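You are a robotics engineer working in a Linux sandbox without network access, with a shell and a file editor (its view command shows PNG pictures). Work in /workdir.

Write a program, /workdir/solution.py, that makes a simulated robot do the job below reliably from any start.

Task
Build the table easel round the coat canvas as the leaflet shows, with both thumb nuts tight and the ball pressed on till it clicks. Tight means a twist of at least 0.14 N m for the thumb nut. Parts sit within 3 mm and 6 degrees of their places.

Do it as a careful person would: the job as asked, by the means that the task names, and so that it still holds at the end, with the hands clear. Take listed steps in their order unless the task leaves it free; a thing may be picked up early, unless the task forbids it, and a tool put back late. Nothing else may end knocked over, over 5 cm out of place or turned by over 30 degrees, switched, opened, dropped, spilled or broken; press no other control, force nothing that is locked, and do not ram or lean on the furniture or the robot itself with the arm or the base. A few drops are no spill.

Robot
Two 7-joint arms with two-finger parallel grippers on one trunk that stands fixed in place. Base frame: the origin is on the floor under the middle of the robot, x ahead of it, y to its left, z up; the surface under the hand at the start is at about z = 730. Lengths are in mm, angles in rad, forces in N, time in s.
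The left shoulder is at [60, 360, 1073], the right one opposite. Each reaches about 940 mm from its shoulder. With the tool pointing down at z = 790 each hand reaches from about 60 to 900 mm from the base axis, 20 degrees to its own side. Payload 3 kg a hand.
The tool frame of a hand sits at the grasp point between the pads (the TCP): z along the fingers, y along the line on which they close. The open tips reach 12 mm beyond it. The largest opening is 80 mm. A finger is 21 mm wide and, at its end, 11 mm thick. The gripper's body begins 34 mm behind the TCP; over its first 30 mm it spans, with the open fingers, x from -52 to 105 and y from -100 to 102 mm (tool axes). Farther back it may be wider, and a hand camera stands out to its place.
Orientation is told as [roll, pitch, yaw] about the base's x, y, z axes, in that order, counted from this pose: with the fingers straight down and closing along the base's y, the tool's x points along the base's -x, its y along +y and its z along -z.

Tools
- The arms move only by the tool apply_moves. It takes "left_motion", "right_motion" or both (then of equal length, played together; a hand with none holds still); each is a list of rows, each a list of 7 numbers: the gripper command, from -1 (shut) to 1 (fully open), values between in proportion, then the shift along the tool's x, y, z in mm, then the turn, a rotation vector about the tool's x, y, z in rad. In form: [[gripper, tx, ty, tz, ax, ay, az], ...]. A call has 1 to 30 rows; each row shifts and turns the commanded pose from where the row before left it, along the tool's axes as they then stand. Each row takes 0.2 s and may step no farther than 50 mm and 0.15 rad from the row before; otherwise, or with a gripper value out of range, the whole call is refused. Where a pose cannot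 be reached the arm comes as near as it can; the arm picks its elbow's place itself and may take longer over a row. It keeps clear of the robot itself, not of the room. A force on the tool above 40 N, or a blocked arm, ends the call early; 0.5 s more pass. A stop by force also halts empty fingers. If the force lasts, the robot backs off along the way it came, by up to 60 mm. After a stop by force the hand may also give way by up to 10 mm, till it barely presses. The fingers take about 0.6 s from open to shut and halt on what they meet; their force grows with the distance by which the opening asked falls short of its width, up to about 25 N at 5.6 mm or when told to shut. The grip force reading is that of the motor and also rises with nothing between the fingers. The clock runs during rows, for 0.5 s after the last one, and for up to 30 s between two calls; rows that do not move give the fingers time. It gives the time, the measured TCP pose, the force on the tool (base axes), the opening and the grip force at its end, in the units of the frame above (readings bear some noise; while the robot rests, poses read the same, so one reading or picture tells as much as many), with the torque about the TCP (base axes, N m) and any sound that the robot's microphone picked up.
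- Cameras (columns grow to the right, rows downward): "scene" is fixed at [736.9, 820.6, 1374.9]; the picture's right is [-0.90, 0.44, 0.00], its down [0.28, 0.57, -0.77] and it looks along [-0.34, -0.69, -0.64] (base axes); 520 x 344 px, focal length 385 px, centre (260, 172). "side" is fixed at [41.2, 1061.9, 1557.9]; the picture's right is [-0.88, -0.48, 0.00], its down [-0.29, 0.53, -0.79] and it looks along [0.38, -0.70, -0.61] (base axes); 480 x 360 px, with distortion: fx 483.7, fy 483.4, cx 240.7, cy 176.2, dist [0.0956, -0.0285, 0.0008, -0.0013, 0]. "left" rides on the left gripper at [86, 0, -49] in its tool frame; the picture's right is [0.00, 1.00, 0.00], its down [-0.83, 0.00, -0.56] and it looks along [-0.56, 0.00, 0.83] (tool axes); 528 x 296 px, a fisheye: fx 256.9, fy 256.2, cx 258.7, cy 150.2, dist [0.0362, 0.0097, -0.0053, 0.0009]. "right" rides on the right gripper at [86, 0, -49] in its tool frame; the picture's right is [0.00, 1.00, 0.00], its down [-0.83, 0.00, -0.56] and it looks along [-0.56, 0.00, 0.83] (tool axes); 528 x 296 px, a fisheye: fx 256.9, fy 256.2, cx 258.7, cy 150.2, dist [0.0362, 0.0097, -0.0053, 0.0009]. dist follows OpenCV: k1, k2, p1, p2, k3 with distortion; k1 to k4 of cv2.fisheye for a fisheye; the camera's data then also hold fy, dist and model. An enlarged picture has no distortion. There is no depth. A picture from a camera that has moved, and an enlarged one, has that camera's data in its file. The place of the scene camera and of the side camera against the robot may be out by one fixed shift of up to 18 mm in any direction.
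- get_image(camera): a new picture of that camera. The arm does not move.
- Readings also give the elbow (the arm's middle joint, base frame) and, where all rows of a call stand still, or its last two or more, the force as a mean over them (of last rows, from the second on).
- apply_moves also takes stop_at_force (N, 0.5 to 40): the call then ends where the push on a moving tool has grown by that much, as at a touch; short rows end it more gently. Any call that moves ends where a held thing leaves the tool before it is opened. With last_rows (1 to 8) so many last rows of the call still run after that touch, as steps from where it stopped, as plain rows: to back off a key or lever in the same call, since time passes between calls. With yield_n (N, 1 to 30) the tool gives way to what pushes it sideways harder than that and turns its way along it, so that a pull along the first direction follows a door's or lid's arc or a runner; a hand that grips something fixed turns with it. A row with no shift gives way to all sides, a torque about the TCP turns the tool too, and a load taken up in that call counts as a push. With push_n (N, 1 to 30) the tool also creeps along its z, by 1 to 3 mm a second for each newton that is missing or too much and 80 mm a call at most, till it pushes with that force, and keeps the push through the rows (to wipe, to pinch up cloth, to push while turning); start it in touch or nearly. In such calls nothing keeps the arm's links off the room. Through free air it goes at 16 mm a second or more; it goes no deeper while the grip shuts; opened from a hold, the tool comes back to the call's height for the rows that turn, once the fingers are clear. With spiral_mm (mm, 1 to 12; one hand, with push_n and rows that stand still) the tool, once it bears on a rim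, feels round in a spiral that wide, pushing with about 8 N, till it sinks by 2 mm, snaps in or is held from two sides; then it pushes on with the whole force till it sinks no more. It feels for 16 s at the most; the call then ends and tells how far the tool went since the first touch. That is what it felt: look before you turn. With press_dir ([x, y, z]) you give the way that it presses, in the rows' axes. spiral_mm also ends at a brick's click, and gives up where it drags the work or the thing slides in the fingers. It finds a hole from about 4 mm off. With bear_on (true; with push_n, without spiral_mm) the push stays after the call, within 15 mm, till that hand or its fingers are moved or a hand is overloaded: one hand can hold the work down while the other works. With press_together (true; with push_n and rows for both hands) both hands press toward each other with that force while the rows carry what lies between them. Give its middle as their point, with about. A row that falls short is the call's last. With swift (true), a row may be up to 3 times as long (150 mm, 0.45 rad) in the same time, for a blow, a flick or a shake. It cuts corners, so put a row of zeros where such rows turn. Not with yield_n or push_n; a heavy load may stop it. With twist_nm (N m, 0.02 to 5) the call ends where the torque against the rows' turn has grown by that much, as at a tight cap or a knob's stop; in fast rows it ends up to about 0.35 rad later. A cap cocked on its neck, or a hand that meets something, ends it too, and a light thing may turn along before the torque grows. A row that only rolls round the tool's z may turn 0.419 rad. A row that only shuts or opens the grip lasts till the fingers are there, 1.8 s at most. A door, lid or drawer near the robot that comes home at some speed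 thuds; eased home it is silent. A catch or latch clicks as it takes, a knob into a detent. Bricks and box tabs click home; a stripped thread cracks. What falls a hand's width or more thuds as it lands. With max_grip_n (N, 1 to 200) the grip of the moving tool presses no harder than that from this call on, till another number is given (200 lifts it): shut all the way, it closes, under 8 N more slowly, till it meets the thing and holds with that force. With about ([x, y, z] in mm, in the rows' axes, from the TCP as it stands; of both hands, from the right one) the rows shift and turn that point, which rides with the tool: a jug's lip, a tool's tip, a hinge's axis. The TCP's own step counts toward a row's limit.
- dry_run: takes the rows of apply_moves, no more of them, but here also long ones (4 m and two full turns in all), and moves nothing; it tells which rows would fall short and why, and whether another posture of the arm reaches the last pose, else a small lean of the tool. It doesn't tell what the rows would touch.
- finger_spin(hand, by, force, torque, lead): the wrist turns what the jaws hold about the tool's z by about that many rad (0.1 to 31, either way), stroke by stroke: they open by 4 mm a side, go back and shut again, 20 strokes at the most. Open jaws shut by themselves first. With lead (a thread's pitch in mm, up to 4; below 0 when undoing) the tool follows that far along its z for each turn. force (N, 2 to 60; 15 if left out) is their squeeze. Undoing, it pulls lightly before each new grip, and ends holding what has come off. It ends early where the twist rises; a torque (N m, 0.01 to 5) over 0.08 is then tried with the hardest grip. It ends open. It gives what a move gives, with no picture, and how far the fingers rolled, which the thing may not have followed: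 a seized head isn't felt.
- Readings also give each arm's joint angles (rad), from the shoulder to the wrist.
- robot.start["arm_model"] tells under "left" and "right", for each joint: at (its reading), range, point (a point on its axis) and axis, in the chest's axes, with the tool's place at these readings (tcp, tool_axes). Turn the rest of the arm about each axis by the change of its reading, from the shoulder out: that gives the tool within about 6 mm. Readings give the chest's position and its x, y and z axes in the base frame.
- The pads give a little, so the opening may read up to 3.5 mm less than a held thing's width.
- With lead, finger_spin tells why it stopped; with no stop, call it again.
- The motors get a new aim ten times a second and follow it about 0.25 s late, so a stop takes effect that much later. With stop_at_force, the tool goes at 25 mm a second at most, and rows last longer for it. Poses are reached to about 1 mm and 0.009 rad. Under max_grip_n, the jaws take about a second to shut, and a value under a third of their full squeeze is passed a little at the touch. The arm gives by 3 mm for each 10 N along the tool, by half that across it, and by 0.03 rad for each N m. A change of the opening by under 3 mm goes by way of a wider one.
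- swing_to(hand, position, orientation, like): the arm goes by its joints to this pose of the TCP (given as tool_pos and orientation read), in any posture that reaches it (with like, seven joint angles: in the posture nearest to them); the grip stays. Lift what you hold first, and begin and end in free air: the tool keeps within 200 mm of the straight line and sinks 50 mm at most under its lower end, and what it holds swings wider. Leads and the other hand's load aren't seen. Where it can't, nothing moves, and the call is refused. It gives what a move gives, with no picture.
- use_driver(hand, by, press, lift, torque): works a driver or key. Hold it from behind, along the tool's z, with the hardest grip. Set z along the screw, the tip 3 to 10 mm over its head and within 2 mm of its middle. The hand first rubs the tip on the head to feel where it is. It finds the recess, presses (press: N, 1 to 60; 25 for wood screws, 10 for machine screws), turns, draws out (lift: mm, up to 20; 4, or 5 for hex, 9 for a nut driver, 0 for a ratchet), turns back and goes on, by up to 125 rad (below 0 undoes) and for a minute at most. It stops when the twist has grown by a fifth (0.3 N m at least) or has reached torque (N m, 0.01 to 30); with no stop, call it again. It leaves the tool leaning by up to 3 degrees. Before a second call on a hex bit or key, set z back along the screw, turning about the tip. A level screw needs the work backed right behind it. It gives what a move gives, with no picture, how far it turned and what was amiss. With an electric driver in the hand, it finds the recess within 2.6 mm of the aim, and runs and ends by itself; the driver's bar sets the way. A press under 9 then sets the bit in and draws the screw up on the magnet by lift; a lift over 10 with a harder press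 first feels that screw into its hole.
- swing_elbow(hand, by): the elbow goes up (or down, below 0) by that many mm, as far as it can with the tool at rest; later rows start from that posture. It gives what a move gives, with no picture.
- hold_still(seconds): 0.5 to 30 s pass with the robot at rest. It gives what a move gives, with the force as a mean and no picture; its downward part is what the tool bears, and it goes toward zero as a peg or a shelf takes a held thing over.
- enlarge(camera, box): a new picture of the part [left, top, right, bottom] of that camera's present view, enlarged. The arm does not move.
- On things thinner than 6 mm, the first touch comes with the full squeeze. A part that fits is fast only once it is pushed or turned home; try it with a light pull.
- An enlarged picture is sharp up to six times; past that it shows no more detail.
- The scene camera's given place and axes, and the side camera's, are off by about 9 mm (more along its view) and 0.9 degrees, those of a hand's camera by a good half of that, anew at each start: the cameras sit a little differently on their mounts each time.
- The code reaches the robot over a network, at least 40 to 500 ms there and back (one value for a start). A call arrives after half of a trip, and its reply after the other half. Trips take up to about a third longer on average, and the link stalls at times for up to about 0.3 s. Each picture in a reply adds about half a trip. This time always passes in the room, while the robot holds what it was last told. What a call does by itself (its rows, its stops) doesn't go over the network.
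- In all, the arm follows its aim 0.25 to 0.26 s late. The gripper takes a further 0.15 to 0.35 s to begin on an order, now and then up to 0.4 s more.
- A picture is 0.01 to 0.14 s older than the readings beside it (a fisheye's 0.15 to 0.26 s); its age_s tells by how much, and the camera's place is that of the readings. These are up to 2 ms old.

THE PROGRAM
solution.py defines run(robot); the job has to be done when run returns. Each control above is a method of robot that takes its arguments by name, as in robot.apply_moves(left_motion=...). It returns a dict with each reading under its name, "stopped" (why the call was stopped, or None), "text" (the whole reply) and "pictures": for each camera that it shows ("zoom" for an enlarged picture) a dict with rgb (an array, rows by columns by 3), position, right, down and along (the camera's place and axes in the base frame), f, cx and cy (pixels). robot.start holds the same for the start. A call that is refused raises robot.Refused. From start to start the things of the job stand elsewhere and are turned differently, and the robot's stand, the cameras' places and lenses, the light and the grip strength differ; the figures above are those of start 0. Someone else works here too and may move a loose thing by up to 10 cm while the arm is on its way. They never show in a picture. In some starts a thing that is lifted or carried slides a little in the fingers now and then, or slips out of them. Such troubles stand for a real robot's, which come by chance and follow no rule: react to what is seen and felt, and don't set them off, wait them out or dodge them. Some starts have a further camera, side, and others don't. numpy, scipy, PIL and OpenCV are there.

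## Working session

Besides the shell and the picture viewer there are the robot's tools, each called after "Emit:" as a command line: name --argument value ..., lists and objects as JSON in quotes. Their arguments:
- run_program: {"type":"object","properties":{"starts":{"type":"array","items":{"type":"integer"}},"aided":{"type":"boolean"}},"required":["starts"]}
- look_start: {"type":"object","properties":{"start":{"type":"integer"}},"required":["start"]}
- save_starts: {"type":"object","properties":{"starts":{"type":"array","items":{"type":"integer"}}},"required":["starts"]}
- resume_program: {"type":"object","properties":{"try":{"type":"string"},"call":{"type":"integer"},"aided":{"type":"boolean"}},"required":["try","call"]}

Start 0 reads:
clock: 0.0
left_tool_pos: [439.6, 413.0, 1078.3]
left_orientation: [0.0, 0.0, 0.0]
left_ft_force: [0.5, 0.8, -0.4]
left_moment: [-0.01, -0.01, 0.0]
left_opening: 80.1
left_grip_force: 0.1
left_joint angles: [-0.131, -0.515, -0.007, 2.562, -0.003, 1.093, -0.134]
left_elbow: [-21.9, 352.1, 1390.6]
right_tool_pos: [578.7, -61.6, 1060.4]
right_orientation: [0.0, 0.0, 0.0]
right_ft_force: [0.3, -0.9, 1.0]
right_moment: [0.03, 0.01, 0.02]
right_opening: 80.0
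right_grip_force: 0.0
right_joint angles: [0.435, 0.161, 0.093, 1.892, -0.017, 1.091, 0.532]
right_elbow: [176.5, -299.3, 1373.4]
chest position: [0.1, -0.1, 1073.0]
chest axes: [[1.0, 0.0004, 0.0], [-0.0004, 1.0, 0.0], [0.0, 0.0, 1.0]]
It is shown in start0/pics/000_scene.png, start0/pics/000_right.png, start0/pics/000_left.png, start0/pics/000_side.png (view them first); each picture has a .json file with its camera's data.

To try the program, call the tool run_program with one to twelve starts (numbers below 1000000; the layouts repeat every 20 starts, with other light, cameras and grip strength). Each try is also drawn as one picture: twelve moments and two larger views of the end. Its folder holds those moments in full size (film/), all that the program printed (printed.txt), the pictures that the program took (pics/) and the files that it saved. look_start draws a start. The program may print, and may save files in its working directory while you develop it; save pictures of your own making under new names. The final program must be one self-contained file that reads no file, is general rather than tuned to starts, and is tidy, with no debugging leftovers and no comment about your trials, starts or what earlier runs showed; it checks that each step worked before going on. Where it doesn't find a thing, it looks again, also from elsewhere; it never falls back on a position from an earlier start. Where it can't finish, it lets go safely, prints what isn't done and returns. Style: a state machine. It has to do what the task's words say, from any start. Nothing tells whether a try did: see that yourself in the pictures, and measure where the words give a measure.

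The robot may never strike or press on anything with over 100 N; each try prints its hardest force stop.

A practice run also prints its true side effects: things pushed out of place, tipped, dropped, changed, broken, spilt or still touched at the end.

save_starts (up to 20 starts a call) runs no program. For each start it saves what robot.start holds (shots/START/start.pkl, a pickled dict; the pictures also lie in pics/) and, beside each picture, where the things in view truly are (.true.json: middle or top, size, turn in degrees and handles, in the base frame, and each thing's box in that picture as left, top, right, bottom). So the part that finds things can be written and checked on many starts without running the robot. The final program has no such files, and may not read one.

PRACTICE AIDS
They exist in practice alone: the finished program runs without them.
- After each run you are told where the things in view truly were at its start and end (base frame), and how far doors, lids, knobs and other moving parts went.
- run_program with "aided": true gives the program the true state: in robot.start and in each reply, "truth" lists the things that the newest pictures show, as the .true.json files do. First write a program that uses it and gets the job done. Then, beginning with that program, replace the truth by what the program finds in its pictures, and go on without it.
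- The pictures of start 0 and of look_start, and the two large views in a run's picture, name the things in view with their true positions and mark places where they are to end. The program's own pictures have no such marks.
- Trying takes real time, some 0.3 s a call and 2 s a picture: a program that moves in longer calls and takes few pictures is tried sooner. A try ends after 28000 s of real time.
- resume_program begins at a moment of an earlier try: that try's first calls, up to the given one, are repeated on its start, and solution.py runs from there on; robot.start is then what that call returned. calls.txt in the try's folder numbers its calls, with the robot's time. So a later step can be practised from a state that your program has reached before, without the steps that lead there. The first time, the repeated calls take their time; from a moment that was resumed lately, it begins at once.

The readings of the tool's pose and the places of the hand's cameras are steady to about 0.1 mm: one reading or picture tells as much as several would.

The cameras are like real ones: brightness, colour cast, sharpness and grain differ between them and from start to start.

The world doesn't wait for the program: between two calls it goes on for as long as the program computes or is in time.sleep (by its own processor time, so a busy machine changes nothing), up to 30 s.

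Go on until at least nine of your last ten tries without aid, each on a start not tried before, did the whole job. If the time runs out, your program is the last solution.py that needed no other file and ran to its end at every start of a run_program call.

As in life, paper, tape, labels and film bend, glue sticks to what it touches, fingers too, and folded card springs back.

```bash
cd /workdir; ls -laR . | head -50; for f in start0/pics/*.json; do echo $f; cat $f; echo; done; nproc; free -g; python3 -c "import cv2, scipy, numpy; print(cv2.__version__, scipy.__version__, numpy.__version__)"
```

```text
.:
total 16
drwxr-xr-x  4 agent agent 4096 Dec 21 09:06 .
drwxr-xr-x 22 root  root  4096 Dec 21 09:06 ..
drwxr-xr-x  2 agent agent 4096 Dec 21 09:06 pics
drwxr-xr-x  3 agent agent 4096 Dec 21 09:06 start0

./pics:
total 8
drwxr-xr-x 2 agent agent 4096 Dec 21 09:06 .
drwxr-xr-x 4 agent agent 4096 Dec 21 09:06 ..

./start0:
total 12
drwxr-xr-x 3 agent agent 4096 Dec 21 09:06 .
drwxr-xr-x 4 agent agent 4096 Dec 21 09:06 ..
drwxr-xr-x 2 agent agent 4096 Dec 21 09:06 pics

./start0/pics:
total 1000
drwxr-xr-x 2 agent agent   4096 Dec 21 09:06 .
drwxr-xr-x 3 agent agent   4096 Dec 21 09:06 ..
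-rw-r--r-- 1 agent agent    267 Jan  1  1970 000_left.json
-rw-r--r-- 1 agent agent 218477 Jan  1  1970 000_left.png
-rw-r--r-- 1 agent agent    268 Jan  1  1970 000_right.json
-rw-r--r-- 1 agent agent 207255 Jan  1  1970 000_right.png
-rw-r--r-- 1 agent agent    196 Jan  1  1970 000_scene.json
-rw-r--r-- 1 agent agent 290211 Jan  1  1970 000_scene.png
-rw-r--r-- 1 agent agent    276 Jan  1  1970 000_side.json
-rw-r--r-- 1 agent agent 275588 Jan  1  1970 000_side.png
start0/pics/000_left.json
{"position": [353.3, 413.3, 1127.1], "right": [0.0009, 1.0, 0.0006], "down": [0.8257, -0.0011, 0.5642], "along": [0.5642, -0.0, -0.8257], "f": 256.9, "cx": 258.7, "cy": 150.2, "fy": 256.2, "dist": [0.0362, 0.0097, -0.0053, 0.0009], "model": "fisheye", "age_s": 0.198}
start0/pics/000_right.json
{"position": [493.1, -62.0, 1109.1], "right": [0.0007, 1.0, 0.0009], "down": [0.8255, -0.0012, 0.5644], "along": [0.5644, 0.0003, -0.8254], "f": 256.9, "cx": 258.7, "cy": 150.2, "fy": 256.2, "dist": [0.0362, 0.0097, -0.0053, 0.0009], "model": "fisheye", "age_s": 0.23}
start0/pics/000_scene.json
{"position": [736.9, 820.6, 1374.9], "right": [-0.8966, 0.4428, 0.0], "down": [0.2834, 0.5739, -0.7683], "along": [-0.3402, -0.6889, -0.6401], "f": 385.0, "cx": 260.0, "cy": 172.0, "age_s": 0.119}
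start0/pics/000_side.json
{"position": [41.2, 1061.9, 1557.9], "right": [-0.8782, -0.4782, 0.0], "down": [-0.2902, 0.5329, -0.7949], "along": [0.3801, -0.6981, -0.6068], "f": 483.7, "cx": 240.7, "cy": 176.2, "fy": 483.4, "dist": [0.0956, -0.0285, 0.0008, -0.0013, 0], "model": "radial", "age_s": 0.109}
2
               total        used        free      shared  buff/cache   available
Mem:               3           0           3           0           0           3
Swap:              0           0           0
4.12.0 1.16.1 2.3.5
```

View /workdir/start0/pics/000_scene.png

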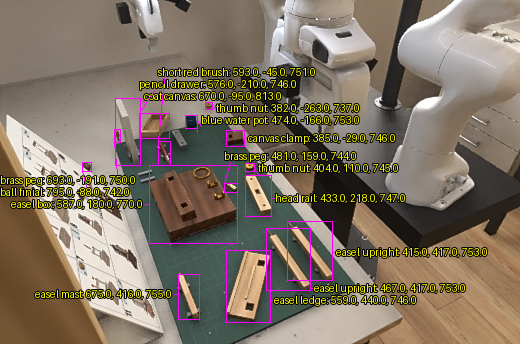

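View /workdir/start0/pics/000_right.png

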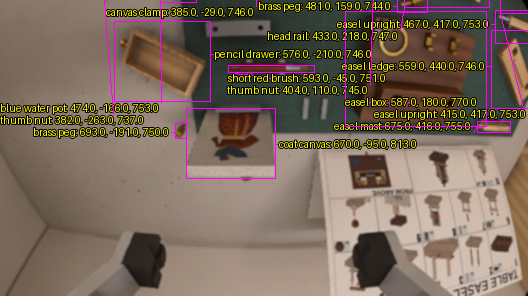

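View /workdir/start0/pics/000_left.png

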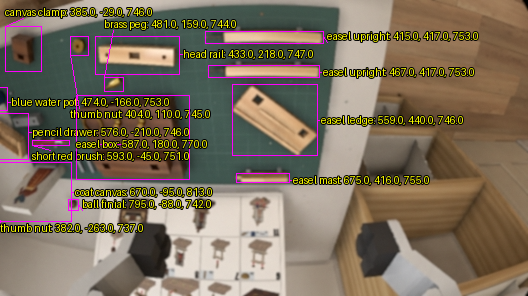

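View /workdir/start0/pics/000_side.png

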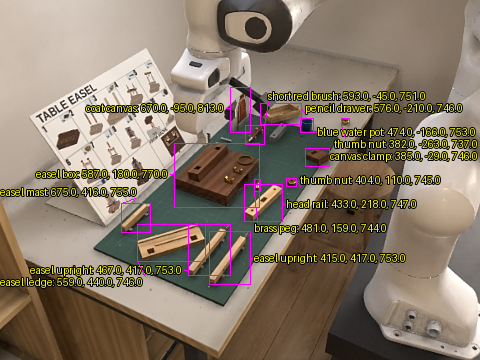

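Emit:
save_starts --starts '[0,1,2,3,4,5,6,7,8,9,10,11,12,13,14,15,16,17,18,19]'

```text
shots/0: start.pkl, pics/000_scene.true.json, pics/000_right.true.json, pics/000_left.true.json, pics/000_side.true.json
shots/1: start.pkl, pics/000_scene.true.json, pics/000_right.true.json, pics/000_left.true.json, pics/000_side.true.json
shots/2: start.pkl, pics/000_scene.true.json, pics/000_right.true.json, pics/000_left.true.json, pics/000_side.true.json
shots/3: start.pkl, pics/000_scene.true.json, pics/000_right.true.json, pics/000_left.true.json, pics/000_side.true.json
shots/4: start.pkl, pics/000_scene.true.json, pics/000_right.true.json, pics/000_left.true.json, pics/000_side.true.json
shots/5: start.pkl, pics/000_scene.true.json, pics/000_right.true.json, pics/000_left.true.json, pics/000_side.true.json
shots/6: start.pkl, pics/000_scene.true.json, pics/000_right.true.json, pics/000_left.true.json, pics/000_side.true.json
shots/7: start.pkl, pics/000_scene.true.json, pics/000_right.true.json, pics/000_left.true.json, pics/000_side.true.json
shots/8: start.pkl, pics/000_scene.true.json, pics/000_right.true.json, pics/000_left.true.json, pics/000_side.true.json
shots/9: start.pkl, pics/000_scene.true.json, pics/000_right.true.json, pics/000_left.true.json, pics/000_side.true.json
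shots/10: start.pkl, pics/000_scene.true.json, pics/000_right.true.json, pics/000_left.true.json, pics/000_side.true.json
shots/11: start.pkl, pics/000_scene.true.json, pics/000_right.true.json, pics/000_left.true.json, pics/000_side.true.json
shots/12: start.pkl, pics/000_scene.true.json, pics/000_right.true.json, pics/000_left.true.json, pics/000_side.true.json
shots/13: start.pkl, pics/000_scene.true.json, pics/000_right.true.json, pics/000_left.true.json, pics/000_side.true.json
shots/14: start.pkl, pics/000_scene.true.json, pics/000_right.true.json, pics/000_left.true.json, pics/000_side.true.json
shots/15: start.pkl, pics/000_scene.true.json, pics/000_right.true.json, pics/000_left.true.json, pics/000_side.true.json
shots/16: start.pkl, pics/000_scene.true.json, pics/000_right.true.json, pics/000_left.true.json, pics/000_side.true.json
shots/17: start.pkl, pics/000_scene.true.json, pics/000_right.true.json, pics/000_left.true.json, pics/000_side.true.json
shots/18: start.pkl, pics/000_scene.true.json, pics/000_right.true.json, pics/000_left.true.json, pics/000_side.true.json
shots/19: start.pkl, pics/000_scene.true.json, pics/000_right.true.json, pics/000_left.true.json, pics/000_side.true.json
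```

```bash
cd /workdir; ls -R shots/0 pics | head -30; cat shots/0/pics/000_scene.true.json; echo; python3 -c "
import pickle
d=pickle.load(open('shots/0/start.pkl','rb'))
for k,v in d.items():
    if k=='pictures':
        for c,p in v.items(): print(c,{a:(b if a!='rgb' else b.shape) for a,b in p.items()})
    else: print(k,':',v)
"
```

```text
pics:

shots/0:
pics
start.pkl

shots/0/pics:
000_left.json
000_left.png
000_left.true.json
000_right.json
000_right.png
000_right.true.json
000_scene.json
000_scene.png
000_scene.true.json
000_side.json
000_side.png
000_side.true.json
{"time_s": 0.0, "things": [{"name": "easel upright", "centre": [415.0, 417.0, 753.0], "size": [14.0, 14.0, 166.0], "yaw": 104.0, "tilt": 90, "foot_top_z": [746.0, 760.0], "box": [287, 221, 332, 280]}, {"name": "brass peg", "centre": [693.0, -191.0, 750.0], "size": [13.0, 13.0, 39.0], "yaw": 138.0, "tilt": 0, "foot_top_z": [730.0, 769.0], "box": [114, 129, 120, 142]}, {"name": "easel upright", "centre": [467.0, 417.0, 753.0], "size": [14.0, 14.0, 166.0], "yaw": 104.0, "tilt": 90, "foot_top_z": [746.0, 760.0], "box": [266, 228, 310, 290]}, {"name": "brass peg", "centre": [481.0, 159.0, 744.0], "size": [13.0, 13.0, 39.0], "yaw": -157.0, "tilt": 90, "foot_top_z": [738.0, 751.0], "box": [224, 183, 237, 192]}, {"name": "easel ledge", "centre": [559.0, 440.0, 746.0], "size": [144.0, 51.0, 17.0], "yaw": 52.0, "tilt": 0, "foot_top_z": [738.0, 755.0], "box": [226, 250, 270, 322]}, {"name": "head rail", "centre": [433.0, 218.0, 747.0], "size": [130.0, 26.0, 18.0], "yaw": 82.0, "tilt": 0, "foot_top_z": [738.0, 756.0], "box": [245, 175, 271, 216]}, {"name": "easel mast", "centre": [675.0, 416.0, 755.0], "size": [18.0, 10.0, 98.0], "yaw": 148.0, "tilt": 90, "foot_top_z": [746.0, 764.0], "box": [178, 274, 199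, 319]}, {"name": "coat canvas", "centre": [670.0, -95.0, 813.0], "size": [100.0, 16.0, 150.0], "yaw": -90.0, "tilt": 0, "foot_top_z": [738.0, 888.0], "box": [115, 98, 140, 165]}, {"name": "canvas clamp", "centre": [385.0, -29.0, 746.0], "size": [44.0, 48.0, 22.0], "yaw": -111.0, "tilt": 8, "foot_top_z": [732.0, 761.0], "box": [226, 130, 244, 146]}, {"name": "pencil drawer", "centre": [576.0, -210.0, 746.0], "size": [56.0, 134.0, 22.0], "yaw": -30.0, "tilt": 5, "foot_top_z": [729.0, 763.0], "box": [139, 113, 169, 138]}, {"name": "blue water pot", "centre": [474.0, -166.0, 753.0], "size": [35.0, 34.0, 30.0], "yaw": 28.0, "tilt": 0, "foot_top_z": [738.0, 768.0], "box": [185, 115, 197, 128]}, {"name": "short red brush", "centre": [593.0, -45.0, 751.0], "size": [10.0, 10.0, 120.0], "yaw": -180.0, "tilt": 90, "foot_top_z": [745.0, 756.0], "box": [158, 141, 170, 165]}, {"name": "thumb nut", "centre": [404.0, 110.0, 745.0], "size": [23.0, 23.0, 14.0], "yaw": 21.0, "tilt": 0, "foot_top_z": [738.0, 752.0], "box": [245, 163, 254, 171]}, {"name": "thumb nut", "centre": [382.0, -263.0, 737.0], "size": [23.0, 23.0, 14.0], "yaw": 48.0, "tilt": 0, "foot_top_z": [730.0, 744.0], "box": [205, 102, 212, 109]}, {"name": "ball finial", "centre": [795.0, -88.0, 742.0], "size": [24.0, 24.0, 24.0], "yaw": 169.0, "tilt": 0, "foot_top_z": [730.0, 753.0], "box": [82, 162, 91, 171]}, {"name": "easel box", "centre": [587.0, 180.0, 770.0], "size": [180.0, 155.0, 63.0], "yaw": -90.0, "tilt": 0, "foot_top_z": [738.0, 801.0], "box": [149, 165, 237, 243]}]}
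stopped : None
text : clock: 0.0
left_tool_pos: [439.6, 413.0, 1078.3]
left_orientation: [0.0, 0.0, 0.0]
left_ft_force: [0.5, 0.8, -0.4]
left_moment: [-0.01, -0.01, 0.0]
left_opening: 80.1
left_grip_force: 0.1
left_joint angles: [-0.131, -0.515, -0.007, 2.562, -0.003, 1.093, -0.134]
left_elbow: [-21.9, 352.1, 1390.6]
right_tool_pos: [578.7, -61.6, 1060.4]
right_orientation: [0.0, 0.0, 0.0]
right_ft_force: [0.3, -0.9, 1.0]
right_moment: [0.03, 0.01, 0.02]
right_opening: 80.0
right_grip_force: 0.0
right_joint angles: [0.435, 0.161, 0.093, 1.892, -0.017, 1.091, 0.532]
right_elbow: [176.5, -299.3, 1373.4]
chest position: [0.1, -0.1, 1073.0]
chest axes: [[1.0, 0.0004, 0.0], [-0.0004, 1.0, 0.0], [0.0, 0.0, 1.0]]
clock : 0.0
left_tool_pos : [439.6, 413.0, 1078.3]
left_orientation : [0.0, 0.0, 0.0]
left_ft_force : [0.5, 0.8, -0.4]
left_moment : [-0.01, -0.01, 0.0]
left_opening : 80.1
left_grip_force : 0.1
left_joint angles : [-0.131, -0.515, -0.007, 2.562, -0.003, 1.093, -0.134]
left_elbow : [-21.9, 352.1, 1390.6]
right_tool_pos : [578.7, -61.6, 1060.4]
right_orientation : [0.0, 0.0, 0.0]
right_ft_force : [0.3, -0.9, 1.0]
right_moment : [0.03, 0.01, 0.02]
right_opening : 80.0
right_grip_force : 0.0
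right_joint angles : [0.435, 0.161, 0.093, 1.892, -0.017, 1.091, 0.532]
right_elbow : [176.5, -299.3, 1373.4]
chest position : [0.1, -0.1, 1073.0]
chest axes : [[1.0, 0.0004, 0.0], [-0.0004, 1.0, 0.0], [0.0, 0.0, 1.0]]
scene {'position': array([ 736.9,  820.6, 1374.9]), 'right': array([-0.8966,  0.4428,  0.    ]), 'down': array([ 0.2834,  0.5739, -0.7683]), 'along': array([-0.3402, -0.6889, -0.6401]), 'f': 385.0, 'cx': 260.0, 'cy': 172.0, 'age_s': 0.119, 'rgb': (344, 520, 3)}
right {'position': array([ 493.1,  -62. , 1109.1]), 'right': array([7.e-04, 1.e+00, 9.e-04]), 'down': array([ 0.8255, -0.0012,  0.5644]), 'along': array([ 5.644e-01,  3.000e-04, -8.254e-01]), 'f': 256.9, 'cx': 258.7, 'cy': 150.2, 'fy': 256.2, 'dist': array([ 0.0362,  0.0097, -0.0053,  0.0009]), 'model': 'fisheye', 'age_s': 0.23, 'rgb': (296, 528, 3)}
left {'position': array([ 353.3,  413.3, 1127.1]), 'right': array([9.e-04, 1.e+00, 6.e-04]), 'down': array([ 0.8257, -0.0011,  0.5642]), 'along': array([ 0.5642, -0.    , -0.8257]), 'f': 256.9, 'cx': 258.7, 'cy': 150.2, 'fy': 256.2, 'dist': array([ 0.0362,  0.0097, -0.0053,  0.0009]), 'model': 'fisheye', 'age_s': 0.198, 'rgb': (296, 528, 3)}
side {'position': array([  41.2, 1061.9, 1557.9]), 'right': array([-0.8782, -0.4782,  0.    ]), 'down': array([-0.2902,  0.5329, -0.7949]), 'along': array([ 0.3801, -0.6981, -0.6068]), 'f': 483.7, 'cx': 240.7, 'cy': 176.2, 'fy': 483.4, 'dist': array([ 0.0956, -0.0285,  0.0008, -0.0013,  0.    ]), 'model': 'radial', 'age_s': 0.109, 'rgb': (360, 480, 3)}
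arm_model : {'left': {'at': [-0.1316, -0.514, -0.00646, 2.56232, -0.00349, 1.09327, -0.13526], 'range': [[-2.86234, 2.86234], [-1.72788, 1.72788], [-2.86234, 2.86234], [0.10472, 3.03687], [-2.86234, 2.86234], [-0.57596, 3.12414], [-3.64774, 2.07694]], 'point': [[60.0, 360.0, 0.0], [60.0, 360.0, 0.0], [-94.0, 339.6, 275.2], [-22.9, 349.6, 315.7], [352.6, 401.1, 212.5], [352.6, 401.1, 212.5], [439.8, 413.0, 105.5]], 'axis': [[0.0, 0.0, -1.0], [-0.1313, 0.9913, 0.0], [0.4874, 0.0645, -0.8708], [-0.1368, 0.9906, -0.0031], [-0.88, -0.1201, 0.4596], [-0.1352, 0.9908, 0.0], [-0.0001, 0.0, 1.0]], 'slides': [False, False, False, False, False, False, False], 'tcp': [439.8, 413.0, 5.5], 'tool_axes': [[-1.0, -0.0003, -0.0001], [-0.0003, 1.0, 0.0], [0.0001, 0.0, -1.0]]}, 'right': {'at': [0.43406, 0.16057, 0.09268, 1.89159, -0.01658, 1.09013, 0.53285], 'range': [[-2.86234, 2.86234], [-1.72788, 1.72788], [-2.86234, 2.86234], [0.10472, 3.03687], [-2.86234, 2.86234], [-0.57596, 3.12414], [-3.64774, 2.07694]], 'point': [[60.0, -360.0, 0.0], [60.0, -360.0, 0.0], [105.8, -338.8, 311.9], [176.2, -297.7, 298.8], [502.9, -106.4, 194.4], [502.9, -106.4, 194.4], [578.7, -61.7, 87.4]], 'axis': [[0.0, 0.0, 1.0], [-0.4206, 0.9073, 0.0], [0.145, 0.0672, 0.9871], [-0.5016, 0.8649, 0.0148], [0.7636, 0.4508, -0.4623], [-0.5083, 0.8612, 0.0], [0.0, 0.0, -1.0]], 'slides': [False, False, False, False, False, False, False], 'tcp': [578.7, -61.7, -12.6], 'tool_axes': [[-1.0, -0.0004, 0.0], [-0.0004, 1.0, 0.0], [0.0, 0.0, -1.0]]}}
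```

```bash
cd /workdir; mkdir -p dev view; cat > dev/mont.py <<'E'
import pickle, numpy as np, cv2, sys
def mont(ims, cols, scale=1.0):
    h=max(i.shape[0] for i in ims); w=max(i.shape[1] for i in ims)
    rows=(len(ims)+cols-1)//cols
    M=np.zeros((rows*h,cols*w,3),np.uint8)
    for k,i in enumerate(ims):
        M[(k//cols)*h:(k//cols)*h+i.shape[0],(k%cols)*w:(k%cols)*w+i.shape[1]]=i
    if scale!=1: M=cv2.resize(M,None,fx=scale,fy=scale,interpolation=cv2.INTER_CUBIC if scale>1 else cv2.INTER_AREA)
    return M
if __name__=='__main__':
    ims=[]
    for s in range(20):
        d=pickle.load(open(f'shots/{s}/start.pkl','rb'))
        im=d['pictures']['scene']['rgb'][:,:,::-1].copy()
        cv2.putText(im,str(s),(5,20),0,0.7,(0,255,255),2)
        ims.append(im)
        print(s,d['left_tool_pos'],d['right_tool_pos'],d['left_orientation'],d['right_orientation'],d['chest position'],d['pictures']['scene']['position'],d['pictures']['scene']['f'],d['pictures']['scene']['rgb'].shape,list(d['pictures']), d['pictures']['left']['f'],d['pictures']['left']['rgb'].shape)
    cv2.imwrite('view/m0.png',mont(ims[:9],3)); cv2.imwrite('view/m1.png',mont(ims[9:],4))
E
python3 dev/mont.py
python3 - <<'E'
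import json,glob
for s in range(20):
    T={}
    for f in glob.glob(f'/workdir/shots/{s}/pics/*.true.json'):
        for t in json.load(open(f))['things']:
            T[(t['name'],tuple(t['centre']))]=t
    print('--',s, '; '.join(f"{k[0]} {[int(v) for v in k[1]]} y{t['yaw']:.0f} t{t['tilt']}" for k,t in sorted(T.items())))
E
```

```text
0 [439.6, 413.0, 1078.3] [578.7, -61.6, 1060.4] [0.0, 0.0, 0.0] [0.0, 0.0, 0.0] [0.1, -0.1, 1073.0] [ 736.9  820.6 1374.9] 385.0 (344, 520, 3) ['scene', 'right', 'left', 'side'] 256.9 (296, 528, 3)
1 [589.2, 182.5, 1010.8] [626.3, -291.5, 1065.1] [0.0, 0.0, 0.0] [0.0, 0.0, 0.0] [-0.0, -0.0, 1073.1] [ 106.3  543.9 1336. ] 465.6 (344, 520, 3) ['scene', 'right', 'left', 'side'] 256.9 (296, 528, 3)
2 [594.2, 169.3, 1076.8] [521.2, -346.5, 1036.7] [0.0, 0.0, 0.0] [0.0, 0.0, 0.0] [0.1, 0.1, 1072.9] [ 252.4  614.2 1336.3] 407.3 (344, 520, 3) ['scene', 'right', 'left', 'side'] 256.9 (296, 528, 3)
3 [410.0, 375.5, 1036.6] [535.5, -84.3, 1065.3] [0.0, 0.0, 0.0] [0.0, 0.0, 0.0] [0.1, -0.3, 1073.2] [ 678.9  672.3 1598.3] 404.1 (344, 520, 3) ['scene', 'right', 'left', 'side'] 256.9 (296, 528, 3)
4 [503.8, 278.6, 1072.8] [552.3, -227.0, 1091.7] [0.0, 0.0, 0.0] [0.0, 0.0, 0.0] [-0.2, 0.2, 1073.1] [ 890.4 -474.1 1589.1] 319.8 (344, 520, 3) ['scene', 'right', 'left', 'side'] 256.9 (296, 528, 3)
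5 [481.1, 384.4, 1058.6] [483.6, -36.0, 1040.8] [0.0, 0.0, 0.0] [0.0, 0.0, 0.0] [-0.1, 0.0, 1073.0] [ 696.6  815.8 1477.8] 394.1 (344, 520, 3) ['scene', 'right', 'left', 'side'] 256.9 (296, 528, 3)
6 [599.4, 278.8, 1037.0] [629.0, -232.0, 1056.1] [0.0, 0.0, 0.0] [0.0, 0.0, 0.0] [-0.2, -0.1, 1072.9] [1014.1 -304.7 1637.9] 361.7 (344, 520, 3) ['scene', 'right', 'left', 'side'] 256.9 (296, 528, 3)
7 [604.3, 315.0, 1075.2] [543.5, -208.6, 1048.3] [0.0, 0.0, 0.0] [0.0, 0.0, 0.0] [-0.1, 0.1, 1073.1] [ 121.7  733.9 1344.1] 432.4 (344, 520, 3) ['scene', 'right', 'left', 'side'] 256.9 (296, 528, 3)
8 [622.3, 189.5, 1069.6] [630.8, -270.3, 998.9] [0.0, 0.0, 0.0] [0.0, 0.0, 0.0] [-0.1, -0.1, 1073.0] [ 840.5  570.8 1489.7] 407.2 (344, 520, 3) ['scene', 'right', 'left', 'side'] 256.9 (296, 528, 3)
9 [628.3, 267.6, 1031.0] [637.7, -244.3, 1101.9] [0.001, 0.0, 0.0] [0.0, 0.0, 0.0] [-0.2, 0.0, 1072.8] [  31.1 -707.3 1456.8] 394.8 (344, 520, 3) ['scene', 'right', 'left', 'side'] 256.9 (296, 528, 3)
10 [638.8, 284.9, 1056.4] [522.5, -256.6, 1048.7] [0.0, 0.0, 0.0] [0.0, 0.0, 0.0] [-0.1, 0.0, 1073.1] [ 861.1 -544.4 1529.5] 330.0 (344, 520, 3) ['scene', 'right', 'left', 'side'] 256.9 (296, 528, 3)
11 [504.4, 216.5, 1037.1] [607.3, -177.9, 1018.2] [0.0, 0.0, 0.0] [0.0, 0.0, 0.0] [0.0, -0.0, 1073.1] [ 292.  1038.7 1548.2] 472.6 (344, 520, 3) ['scene', 'right', 'left', 'side'] 256.9 (296, 528, 3)
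12 [506.7, 214.9, 1077.4] [606.3, -195.2, 1007.1] [0.0, 0.0, 0.0] [0.0, 0.0, 0.0] [0.0, -0.1, 1072.9] [ -73.7  920.7 1513.7] 472.6 (344, 520, 3) ['scene', 'right', 'left', 'side'] 256.9 (296, 528, 3)
13 [580.0, 296.3, 1016.2] [568.8, -305.5, 1083.3] [0.0, 0.0, 0.0] [0.0, 0.0, 0.0] [-0.1, 0.1, 1072.9] [ 879.7 -432.3 1606.9] 337.7 (344, 520, 3) ['scene', 'right', 'left', 'side'] 256.9 (296, 528, 3)
14 [533.4, 255.2, 999.8] [513.2, -206.5, 1036.5] [0.0, 0.0, 0.0] [0.0, 0.0, 0.0] [0.2, -0.0, 1073.0] [ 889.4 -436.9 1533. ] 333.9 (344, 520, 3) ['scene', 'right', 'left', 'side'] 256.9 (296, 528, 3)
15 [459.1, 333.8, 1007.0] [658.7, -195.8, 1065.5] [0.0, 0.0, 0.0] [0.0, 0.0, 0.0] [0.0, -0.0, 1073.2] [ 536.4  612.1 1619.4] 407.3 (344, 520, 3) ['scene', 'right', 'left', 'side'] 256.9 (296, 528, 3)
16 [629.6, 240.6, 1011.3] [515.0, -290.2, 1083.1] [0.0, 0.0, 0.0] [0.0, 0.0, 0.0] [0.1, 0.0, 1073.1] [ 870.9 -484.8 1611.8] 314.6 (344, 520, 3) ['scene', 'right', 'left', 'side'] 256.9 (296, 528, 3)
17 [461.0, 227.1, 1051.8] [685.6, -123.7, 1036.5] [0.0, 0.0, 0.0] [0.0, 0.0, 0.0] [0.2, -0.0, 1073.0] [ 707.4 1053.2 1685.2] 472.6 (344, 520, 3) ['scene', 'right', 'left', 'side'] 256.9 (296, 528, 3)
18 [460.3, 261.6, 1033.2] [606.0, -178.2, 1030.5] [0.0, 0.0, 0.0] [0.0, 0.0, 0.0] [-0.1, -0.1, 1073.1] [ 309.  -697.5 1408.7] 376.0 (344, 520, 3) ['scene', 'right', 'left', 'side'] 256.9 (296, 528, 3)
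19 [552.9, 252.6, 1078.3] [582.7, -235.2, 1028.4] [0.0, 0.0, 0.0] [0.0, 0.0, 0.0] [-0.0, 0.1, 1072.9] [  98.8  581.  1431. ] 420.0 (344, 520, 3) ['scene', 'right', 'left', 'side'] 256.9 (296, 528, 3)
-- 0 ball finial [795, -88, 742] y169 t0; blue water pot [474, -166, 753] y28 t0; brass peg [481, 159, 744] y-157 t90; brass peg [693, -191, 750] y138 t0; canvas clamp [385, -29, 746] y-111 t8; coat canvas [670, -95, 813] y-90 t0; easel box [587, 180, 770] y-90 t0; easel ledge [559, 440, 746] y52 t0; easel mast [675, 416, 755] y148 t90; easel upright [415, 417, 753] y104 t90; easel upright [467, 417, 753] y104 t90; head rail [433, 218, 747] y82 t0; pencil drawer [576, -210, 746] y-30 t5; short red brush [593, -45, 751] y-180 t90; thumb nut [382, -263, 737] y48 t0; thumb nut [404, 110, 745] y21 t0
-- 1 ball finial [715, -141, 750] y2 t0; blue water pot [511, -38, 750] y-121 t27; brass peg [493, -176, 750] y-5 t0; brass peg [580, -75, 744] y44 t90; canvas clamp [635, -414, 738] y-128 t8; coat canvas [820, -295, 813] y-90 t0; easel box [738, -20, 770] y-90 t0; easel ledge [687, 215, 746] y-90 t0; easel mast [825, 216, 755] y159 t90; easel upright [565, 217, 753] y109 t90; easel upright [617, 217, 753] y109 t90; head rail [766, 253, 747] y-99 t0; pencil drawer [613, -175, 749] y-90 t0; short red brush [743, -245, 751] y-180 t90; thumb nut [687, -410, 737] y179 t0; thumb nut [775, -340, 745] y-173 t0
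-- 2 ball finial [653, -361, 750] y-20 t0; blue water pot [455, -322, 749] y16 t18; brass peg [515, -362, 744] y1 t90; brass peg [516, -238, 745] y-150 t90; canvas clamp [719, -401, 738] y99 t8; coat canvas [770, -295, 813] y-90 t0; easel box [688, -20, 770] y-90 t0; easel ledge [637, 215, 746] y-90 t0; easel mast [775, 216, 755] y154 t90; easel upright [515, 217, 753] y106 t90; easel upright [567, 217, 753] y106 t90; head rail [712, 173, 747] y97 t0; pencil drawer [536, -10, 749] y169 t0; short red brush [693, -245, 751] y-180 t90; thumb nut [611, -438, 737] y-18 t0; thumb nut [820, -300, 740] y-17 t36
-- 3 ball finial [477, 31, 750] y151 t0; blue water pot [452, -241, 745] y-53 t0; brass peg [400, -22, 750] y-147 t0; brass peg [807, -103, 750] y-29 t0; canvas clamp [786, -188, 742] y123 t2; coat canvas [720, -145, 813] y-90 t0; easel box [638, 130, 770] y-90 t0; easel ledge [587, 365, 746] y-90 t0; easel mast [725, 366, 755] y162 t90; easel upright [465, 367, 753] y109 t90; easel upright [517, 367, 753] y109 t90; head rail [665, 365, 747] y-90 t0; pencil drawer [445, 197, 749] y-1 t0; short red brush [643, -95, 751] y-180 t90; thumb nut [543, 2, 745] y171 t0; thumb nut [641, -233, 741] y179 t90
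-- 4 ball finial [683, -246, 750] y91 t0; blue water pot [647, -129, 753] y25 t0; brass peg [440, -237, 750] y45 t0; brass peg [534, -48, 744] y-114 t90; canvas clamp [828, -253, 742] y136 t2; coat canvas [770, -195, 813] y-90 t0; easel box [687, 80, 770] y-90 t0; easel ledge [641, 294, 746] y-80 t0; easel mast [775, 316, 755] y154 t90; easel upright [515, 317, 753] y108 t90; easel upright [567, 317, 753] y108 t90; head rail [715, 315, 747] y-90 t0; pencil drawer [506, 19, 749] y98 t0; short red brush [693, -145, 751] y-180 t90; thumb nut [578, -247, 745] y30 t0; thumb nut [605, -321, 737] y-148 t0
-- 5 ball finial [501, -154, 750] y77 t0; blue water pot [389, 24, 753] y165 t0; brass peg [444, -94, 744] y7 t90; brass peg [636, -98, 744] y-138 t90; canvas clamp [459, 28, 746] y73 t8; coat canvas [670, -95, 813] y-90 t0; easel box [587, 180, 770] y-90 t0; easel ledge [571, 411, 746] y-70 t0; easel mast [675, 416, 755] y152 t90; easel upright [415, 417, 753] y106 t90; easel upright [467, 417, 753] y106 t90; head rail [756, 455, 743] y-115 t90; pencil drawer [437, 201, 749] y-29 t0; short red brush [593, -45, 751] y-180 t90; thumb nut [475, -229, 737] y13 t0; thumb nut [722, -138, 741] y-87 t90
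-- 6 ball finial [578, -35, 750] y-128 t0; blue water pot [570, 37, 753] y-107 t0; brass peg [636, -240, 744] y-66 t90; brass peg [794, -5, 744] y65 t90; canvas clamp [492, -225, 746] y125 t8; coat canvas [770, -195, 813] y-90 t0; easel box [687, 80, 770] y-90 t0; easel ledge [637, 315, 746] y-90 t0; easel mast [775, 316, 755] y155 t90; easel upright [515, 317, 753] y108 t90; easel upright [567, 317, 753] y108 t90; head rail [715, 315, 747] y-90 t0; pencil drawer [608, -350, 741] y-47 t0; short red brush [693, -145, 751] y-180 t90; thumb nut [489, -11, 745] y-131 t0; thumb nut [643, -98, 745] y137 t0
-- 7 ball finial [603, -91, 750] y134 t0; blue water pot [473, -180, 753] y29 t0; brass peg [462, -256, 750] y-177 t0; brass peg [522, -269, 750] y30 t0; canvas clamp [658, 268, 746] y-102 t8; coat canvas [770, -145, 813] y-90 t0; easel box [687, 130, 770] y-90 t0; easel ledge [713, 439, 746] y-80 t0; easel mast [775, 366, 755] y156 t90; easel upright [515, 367, 753] y107 t90; easel upright [567, 367, 753] y107 t90; head rail [516, 164, 747] y93 t0; pencil drawer [563, -25, 749] y-90 t0; short red brush [693, -95, 751] y-180 t90; thumb nut [674, -279, 737] y-88 t0; thumb nut [848, -150, 737] y58 t0
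-- 8 ball finial [862, -320, 742] y-126 t0; blue water pot [455, -268, 749] y48 t17; brass peg [554, -332, 744] y36 t90; brass peg [719, -193, 744] y10 t90; canvas clamp [532, -27, 746] y-177 t8; coat canvas [770, -345, 813] y-90 t0; easel box [688, -70, 770] y-90 t0; easel ledge [637, 165, 746] y-90 t0; easel mast [775, 166, 755] y152 t90; easel upright [515, 167, 753] y106 t90; easel upright [567, 167, 753] y106 t90; head rail [727, 236, 747] y-78 t0; pencil drawer [563, -225, 749] y-90 t0; short red brush [693, -295, 751] y-180 t90; thumb nut [525, -81, 745] y-147 t0; thumb nut [600, -332, 745] y-95 t0
-- 9 ball finial [370, -13, 750] y24 t0; blue water pot [422, -494, 745] y139 t0; brass peg [402, -362, 744] y-29 t90; brass peg [458, -258, 744] y35 t90; canvas clamp [700, -292, 738] y110 t8; coat canvas [620, -295, 813] y-90 t0; easel leaflet [818, -7, 863] y-78 t0; easel ledge [371, 64, 746] y-18 t0; easel mast [625, 216, 755] y142 t90; easel upright [365, 217, 753] y102 t90; easel upright [417, 217, 753] y102 t90; head rail [614, 306, 747] y11 t0; pencil drawer [354, -203, 749] y116 t0; short red brush [543, -245, 751] y-180 t90; thumb nut [357, -102, 745] y43 t0; thumb nut [428, -50, 745] y152 t0
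-- 10 ball finial [483, -303, 742] y94 t161; blue water pot [513, 106, 753] y-78 t0; brass peg [458, -32, 750] y29 t0; brass peg [808, -232, 744] y-76 t90; canvas clamp [573, 156, 746] y-176 t8; coat canvas [770, -195, 813] y-90 t0; easel box [688, 80, 770] y-90 t0; easel ledge [628, 372, 746] y87 t0; easel mast [775, 316, 755] y156 t90; easel upright [515, 317, 753] y109 t90; easel upright [567, 317, 753] y109 t90; head rail [705, 258, 747] y104 t0; pencil drawer [637, -313, 746] y-34 t5; short red brush [693, -145, 751] y-180 t90; thumb nut [528, -279, 739] y1 t15; thumb nut [560, -157, 745] y-132 t0
-- 11 ball finial [656, -137, 750] y97 t0; blue water pot [689, -282, 749] y-103 t20; brass peg [594, -182, 745] y-92 t90; brass peg [740, -239, 744] y56 t90; canvas clamp [524, 57, 746] y106 t8; coat canvas [770, -195, 813] y-90 t0; easel box [687, 80, 770] y-90 t0; easel ledge [625, 273, 746] y-85 t0; easel mast [775, 316, 755] y147 t90; easel upright [515, 317, 753] y105 t90; easel upright [567, 317, 753] y105 t90; head rail [696, 290, 747] y85 t0; pencil drawer [473, -154, 749] y-14 t0; short red brush [693, -145, 751] y-180 t90; thumb nut [445, 66, 737] y96 t0; thumb nut [487, 0, 745] y132 t0
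-- 12 ball finial [390, -27, 750] y68 t0; blue water pot [300, -268, 745] y-55 t0; brass peg [319, -346, 750] y-164 t0; brass peg [578, -224, 744] y-173 t90; canvas clamp [685, -237, 742] y-148 t19; coat canvas [620, -245, 813] y-90 t0; easel box [538, 30, 770] y-90 t0; easel ledge [487, 265, 746] y-90 t0; easel mast [625, 266, 755] y161 t90; easel upright [365, 267, 753] y112 t90; easel upright [417, 267, 753] y112 t90; head rail [592, 288, 747] y-91 t0; pencil drawer [467, -364, 746] y123 t5; short red brush [543, -195, 751] y-180 t90; thumb nut [408, 113, 745] y-127 t0; thumb nut [502, -136, 745] y-98 t0
-- 13 ball finial [567, -167, 750] y-28 t0; blue water pot [487, -159, 753] y41 t0; brass peg [463, -59, 744] y50 t90; brass peg [666, -381, 750] y-32 t0; canvas clamp [581, -368, 746] y128 t8; coat canvas [720, -295, 813] y-90 t0; easel box [638, -20, 770] y-90 t0; easel ledge [587, 215, 746] y-90 t0; easel mast [725, 216, 755] y157 t90; easel upright [465, 217, 753] y107 t90; easel upright [517, 217, 753] y107 t90; head rail [659, 171, 747] y76 t0; pencil drawer [480, 34, 749] y140 t0; short red brush [643, -245, 751] y-180 t90; thumb nut [492, -383, 741] y2 t90; thumb nut [540, -441, 737] y-74 t0
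-- 14 ball finial [486, 36, 750] y-123 t0; blue water pot [403, -38, 749] y-33 t16; brass peg [499, -12, 744] y-63 t90; brass peg [750, -244, 744] y-75 t90; canvas clamp [440, -259, 743] y-23 t0; coat canvas [720, -195, 813] y-90 t0; easel box [638, 80, 770] y-90 t0; easel ledge [587, 315, 746] y-90 t0; easel mast [725, 316, 755] y154 t90; easel upright [465, 317, 753] y109 t90; easel upright [517, 317, 753] y109 t90; head rail [642, 416, 747] y92 t0; pencil drawer [513, -75, 749] y-90 t0; short red brush [643, -145, 751] y-180 t90; thumb nut [603, -278, 740] y-25 t45; thumb nut [673, -213, 745] y-12 t0
-- 15 ball finial [689, -14, 750] y-107 t0; blue water pot [636, -232, 750] y-41 t21; brass peg [749, -228, 739] y-125 t99; brass peg [849, 41, 745] y29 t90; canvas clamp [799, -1, 750] y-15 t14; coat canvas [820, -145, 813] y-90 t0; easel ledge [686, 354, 746] y75 t0; easel mast [825, 366, 755] y156 t90; easel upright [565, 367, 753] y109 t90; easel upright [617, 367, 753] y109 t90; easel work mat [690, 130, 744] y-90 t0; head rail [778, 456, 747] y-1 t0; pencil drawer [547, 2, 749] y-1 t0; short red brush [743, -95, 751] y-180 t90; thumb nut [525, -191, 745] y-133 t0; thumb nut [559, -277, 737] y116 t0
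-- 16 ball finial [648, -360, 742] y95 t0; blue water pot [724, -370, 745] y52 t0; brass peg [388, -194, 750] y125 t0; brass peg [674, -270, 744] y131 t90; canvas clamp [579, -121, 746] y159 t8; coat canvas [720, -245, 813] y-90 t0; easel box [637, 30, 770] y-90 t0; easel ledge [587, 265, 746] y-90 t0; easel mast [725, 266, 755] y162 t90; easel upright [465, 267, 753] y112 t90; easel upright [517, 267, 753] y112 t90; head rail [650, 333, 747] y98 t0; pencil drawer [444, -82, 749] y150 t0; short red brush [643, -195, 751] y-180 t90; thumb nut [471, -375, 737] y60 t0; thumb nut [742, -28, 745] y-74 t0
-- 17 ball finial [558, 83, 750] y-82 t0; blue water pot [782, -276, 745] y154 t0; brass peg [467, -61, 744] y-92 t117; brass peg [598, -255, 750] y-54 t0; canvas clamp [677, -208, 745] y180 t11; coat canvas [770, -145, 813] y-90 t0; easel box [688, 130, 770] y-90 t0; easel ledge [643, 344, 746] y102 t0; easel mast [775, 366, 755] y156 t90; easel upright [515, 367, 753] y108 t90; easel upright [567, 367, 753] y108 t90; head rail [715, 365, 747] y-90 t0; pencil drawer [520, 181, 749] y175 t0; short red brush [693, -95, 751] y-180 t90; thumb nut [479, 77, 745] y13 t0; thumb nut [727, -202, 745] y-26 t0
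-- 18 ball finial [725, -211, 742] y174 t0; blue water pot [504, -331, 745] y-4 t0; brass peg [341, 32, 744] y-81 t90; brass peg [503, -36, 744] y-137 t90; canvas clamp [607, -75, 751] y-90 t0; coat canvas [620, -195, 813] y-90 t0; easel box [537, 80, 770] y-90 t0; easel ledge [495, 333, 746] y-104 t0; easel mast [625, 316, 755] y151 t90; easel upright [365, 317, 753] y106 t90; easel upright [417, 317, 753] y106 t90; head rail [565, 315, 747] y-90 t0; pencil drawer [344, -289, 747] y157 t5; short red brush [543, -145, 751] y-180 t90; thumb nut [330, -85, 745] y-47 t0; thumb nut [456, -85, 745] y167 t0
-- 19 ball finial [376, -297, 750] y-18 t0; blue water pot [487, -369, 753] y171 t0; brass peg [346, -116, 744] y49 t90; brass peg [503, -150, 744] y84 t90; canvas clamp [364, -18, 746] y60 t8; coat canvas [620, -295, 813] y-90 t0; easel leaflet [791, -96, 863] y-84 t0; easel ledge [483, 287, 746] y91 t0; easel mast [625, 216, 755] y155 t90; easel upright [365, 217, 753] y108 t90; easel upright [417, 217, 753] y108 t90; head rail [550, 241, 747] y-87 t0; pencil drawer [413, -175, 749] y-90 t0; short red brush [543, -245, 751] y-180 t90; thumb nut [310, -184, 739] y103 t15; thumb nut [595, -212, 745] y90 t0
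```

View /workdir/view/m0.png

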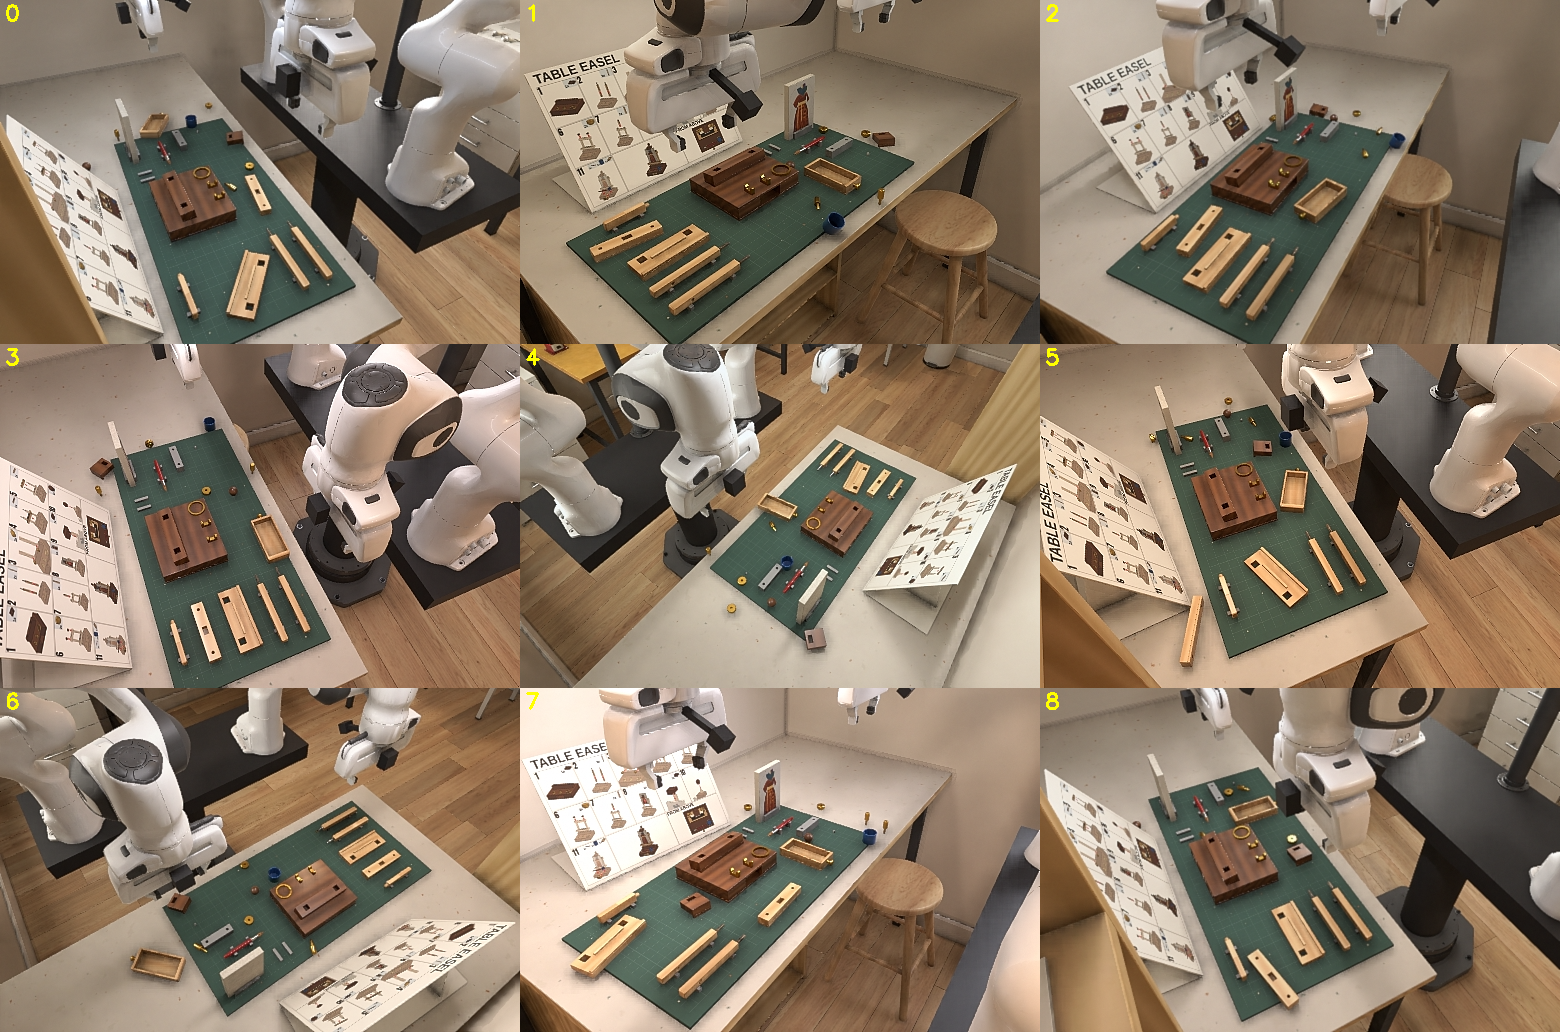

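```bash
cd /workdir; cat > solution.py <<'E'
import numpy as np, cv2, os, sys
from scipy.spatial.transform import Rotation as Rot
R0=np.diag([-1.,1,-1])
def pose(r,h):
    return np.array(r[h+'_tool_pos'],float), Rot.from_euler('xyz',r[h+'_orientation']).as_matrix()@R0
def rows(p0,Ra,p1,Rb,g):
    dr=Rot.from_matrix(Ra.T@Rb).as_rotvec()
    n=int(max(1,np.ceil(np.linalg.norm(p1-p0)/45),np.ceil(np.linalg.norm(dr)/0.14)))
    out=[];R=Ra
    for i in range(n):
        out.append([g,*(R.T@(p1-p0)/n),*(dr/n)]); R=R@Rot.from_rotvec(dr/n).as_matrix()
    return [[float(v) for v in r] for r in out]
def run(robot):
    print(os.getcwd(), os.listdir('.'), sys.version, [m for m in dir(robot) if not m.startswith('_')])
    r=robot.start
    def go(h,p,rpy):
        nonlocal r
        p0,Ra=pose(r,h)
        r=robot.apply_moves(**{h+'_motion':rows(p0,Ra,np.array(p,float),Rot.from_euler('xyz',rpy).as_matrix()@R0,1)})
        print(r['text'], list(r), list(r.get('pictures',{})))
    go('right',[500,-400,1100],[0,0,0])
    go('left',[760,80,1010],[0,-0.35,0])
    p=robot.get_image(camera='left')
    print(p['text'])
    for x0 in (90,200,310):
        for y0 in (20,110,190):
            z=robot.enlarge(camera='left',box=[x0,y0,x0+130,y0+100])
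    print(z['text'],{k:v for k,v in z['pictures']['zoom'].items() if k!='rgb'},z['pictures']['zoom']['rgb'].shape)
E
```

```text
(no output)
```

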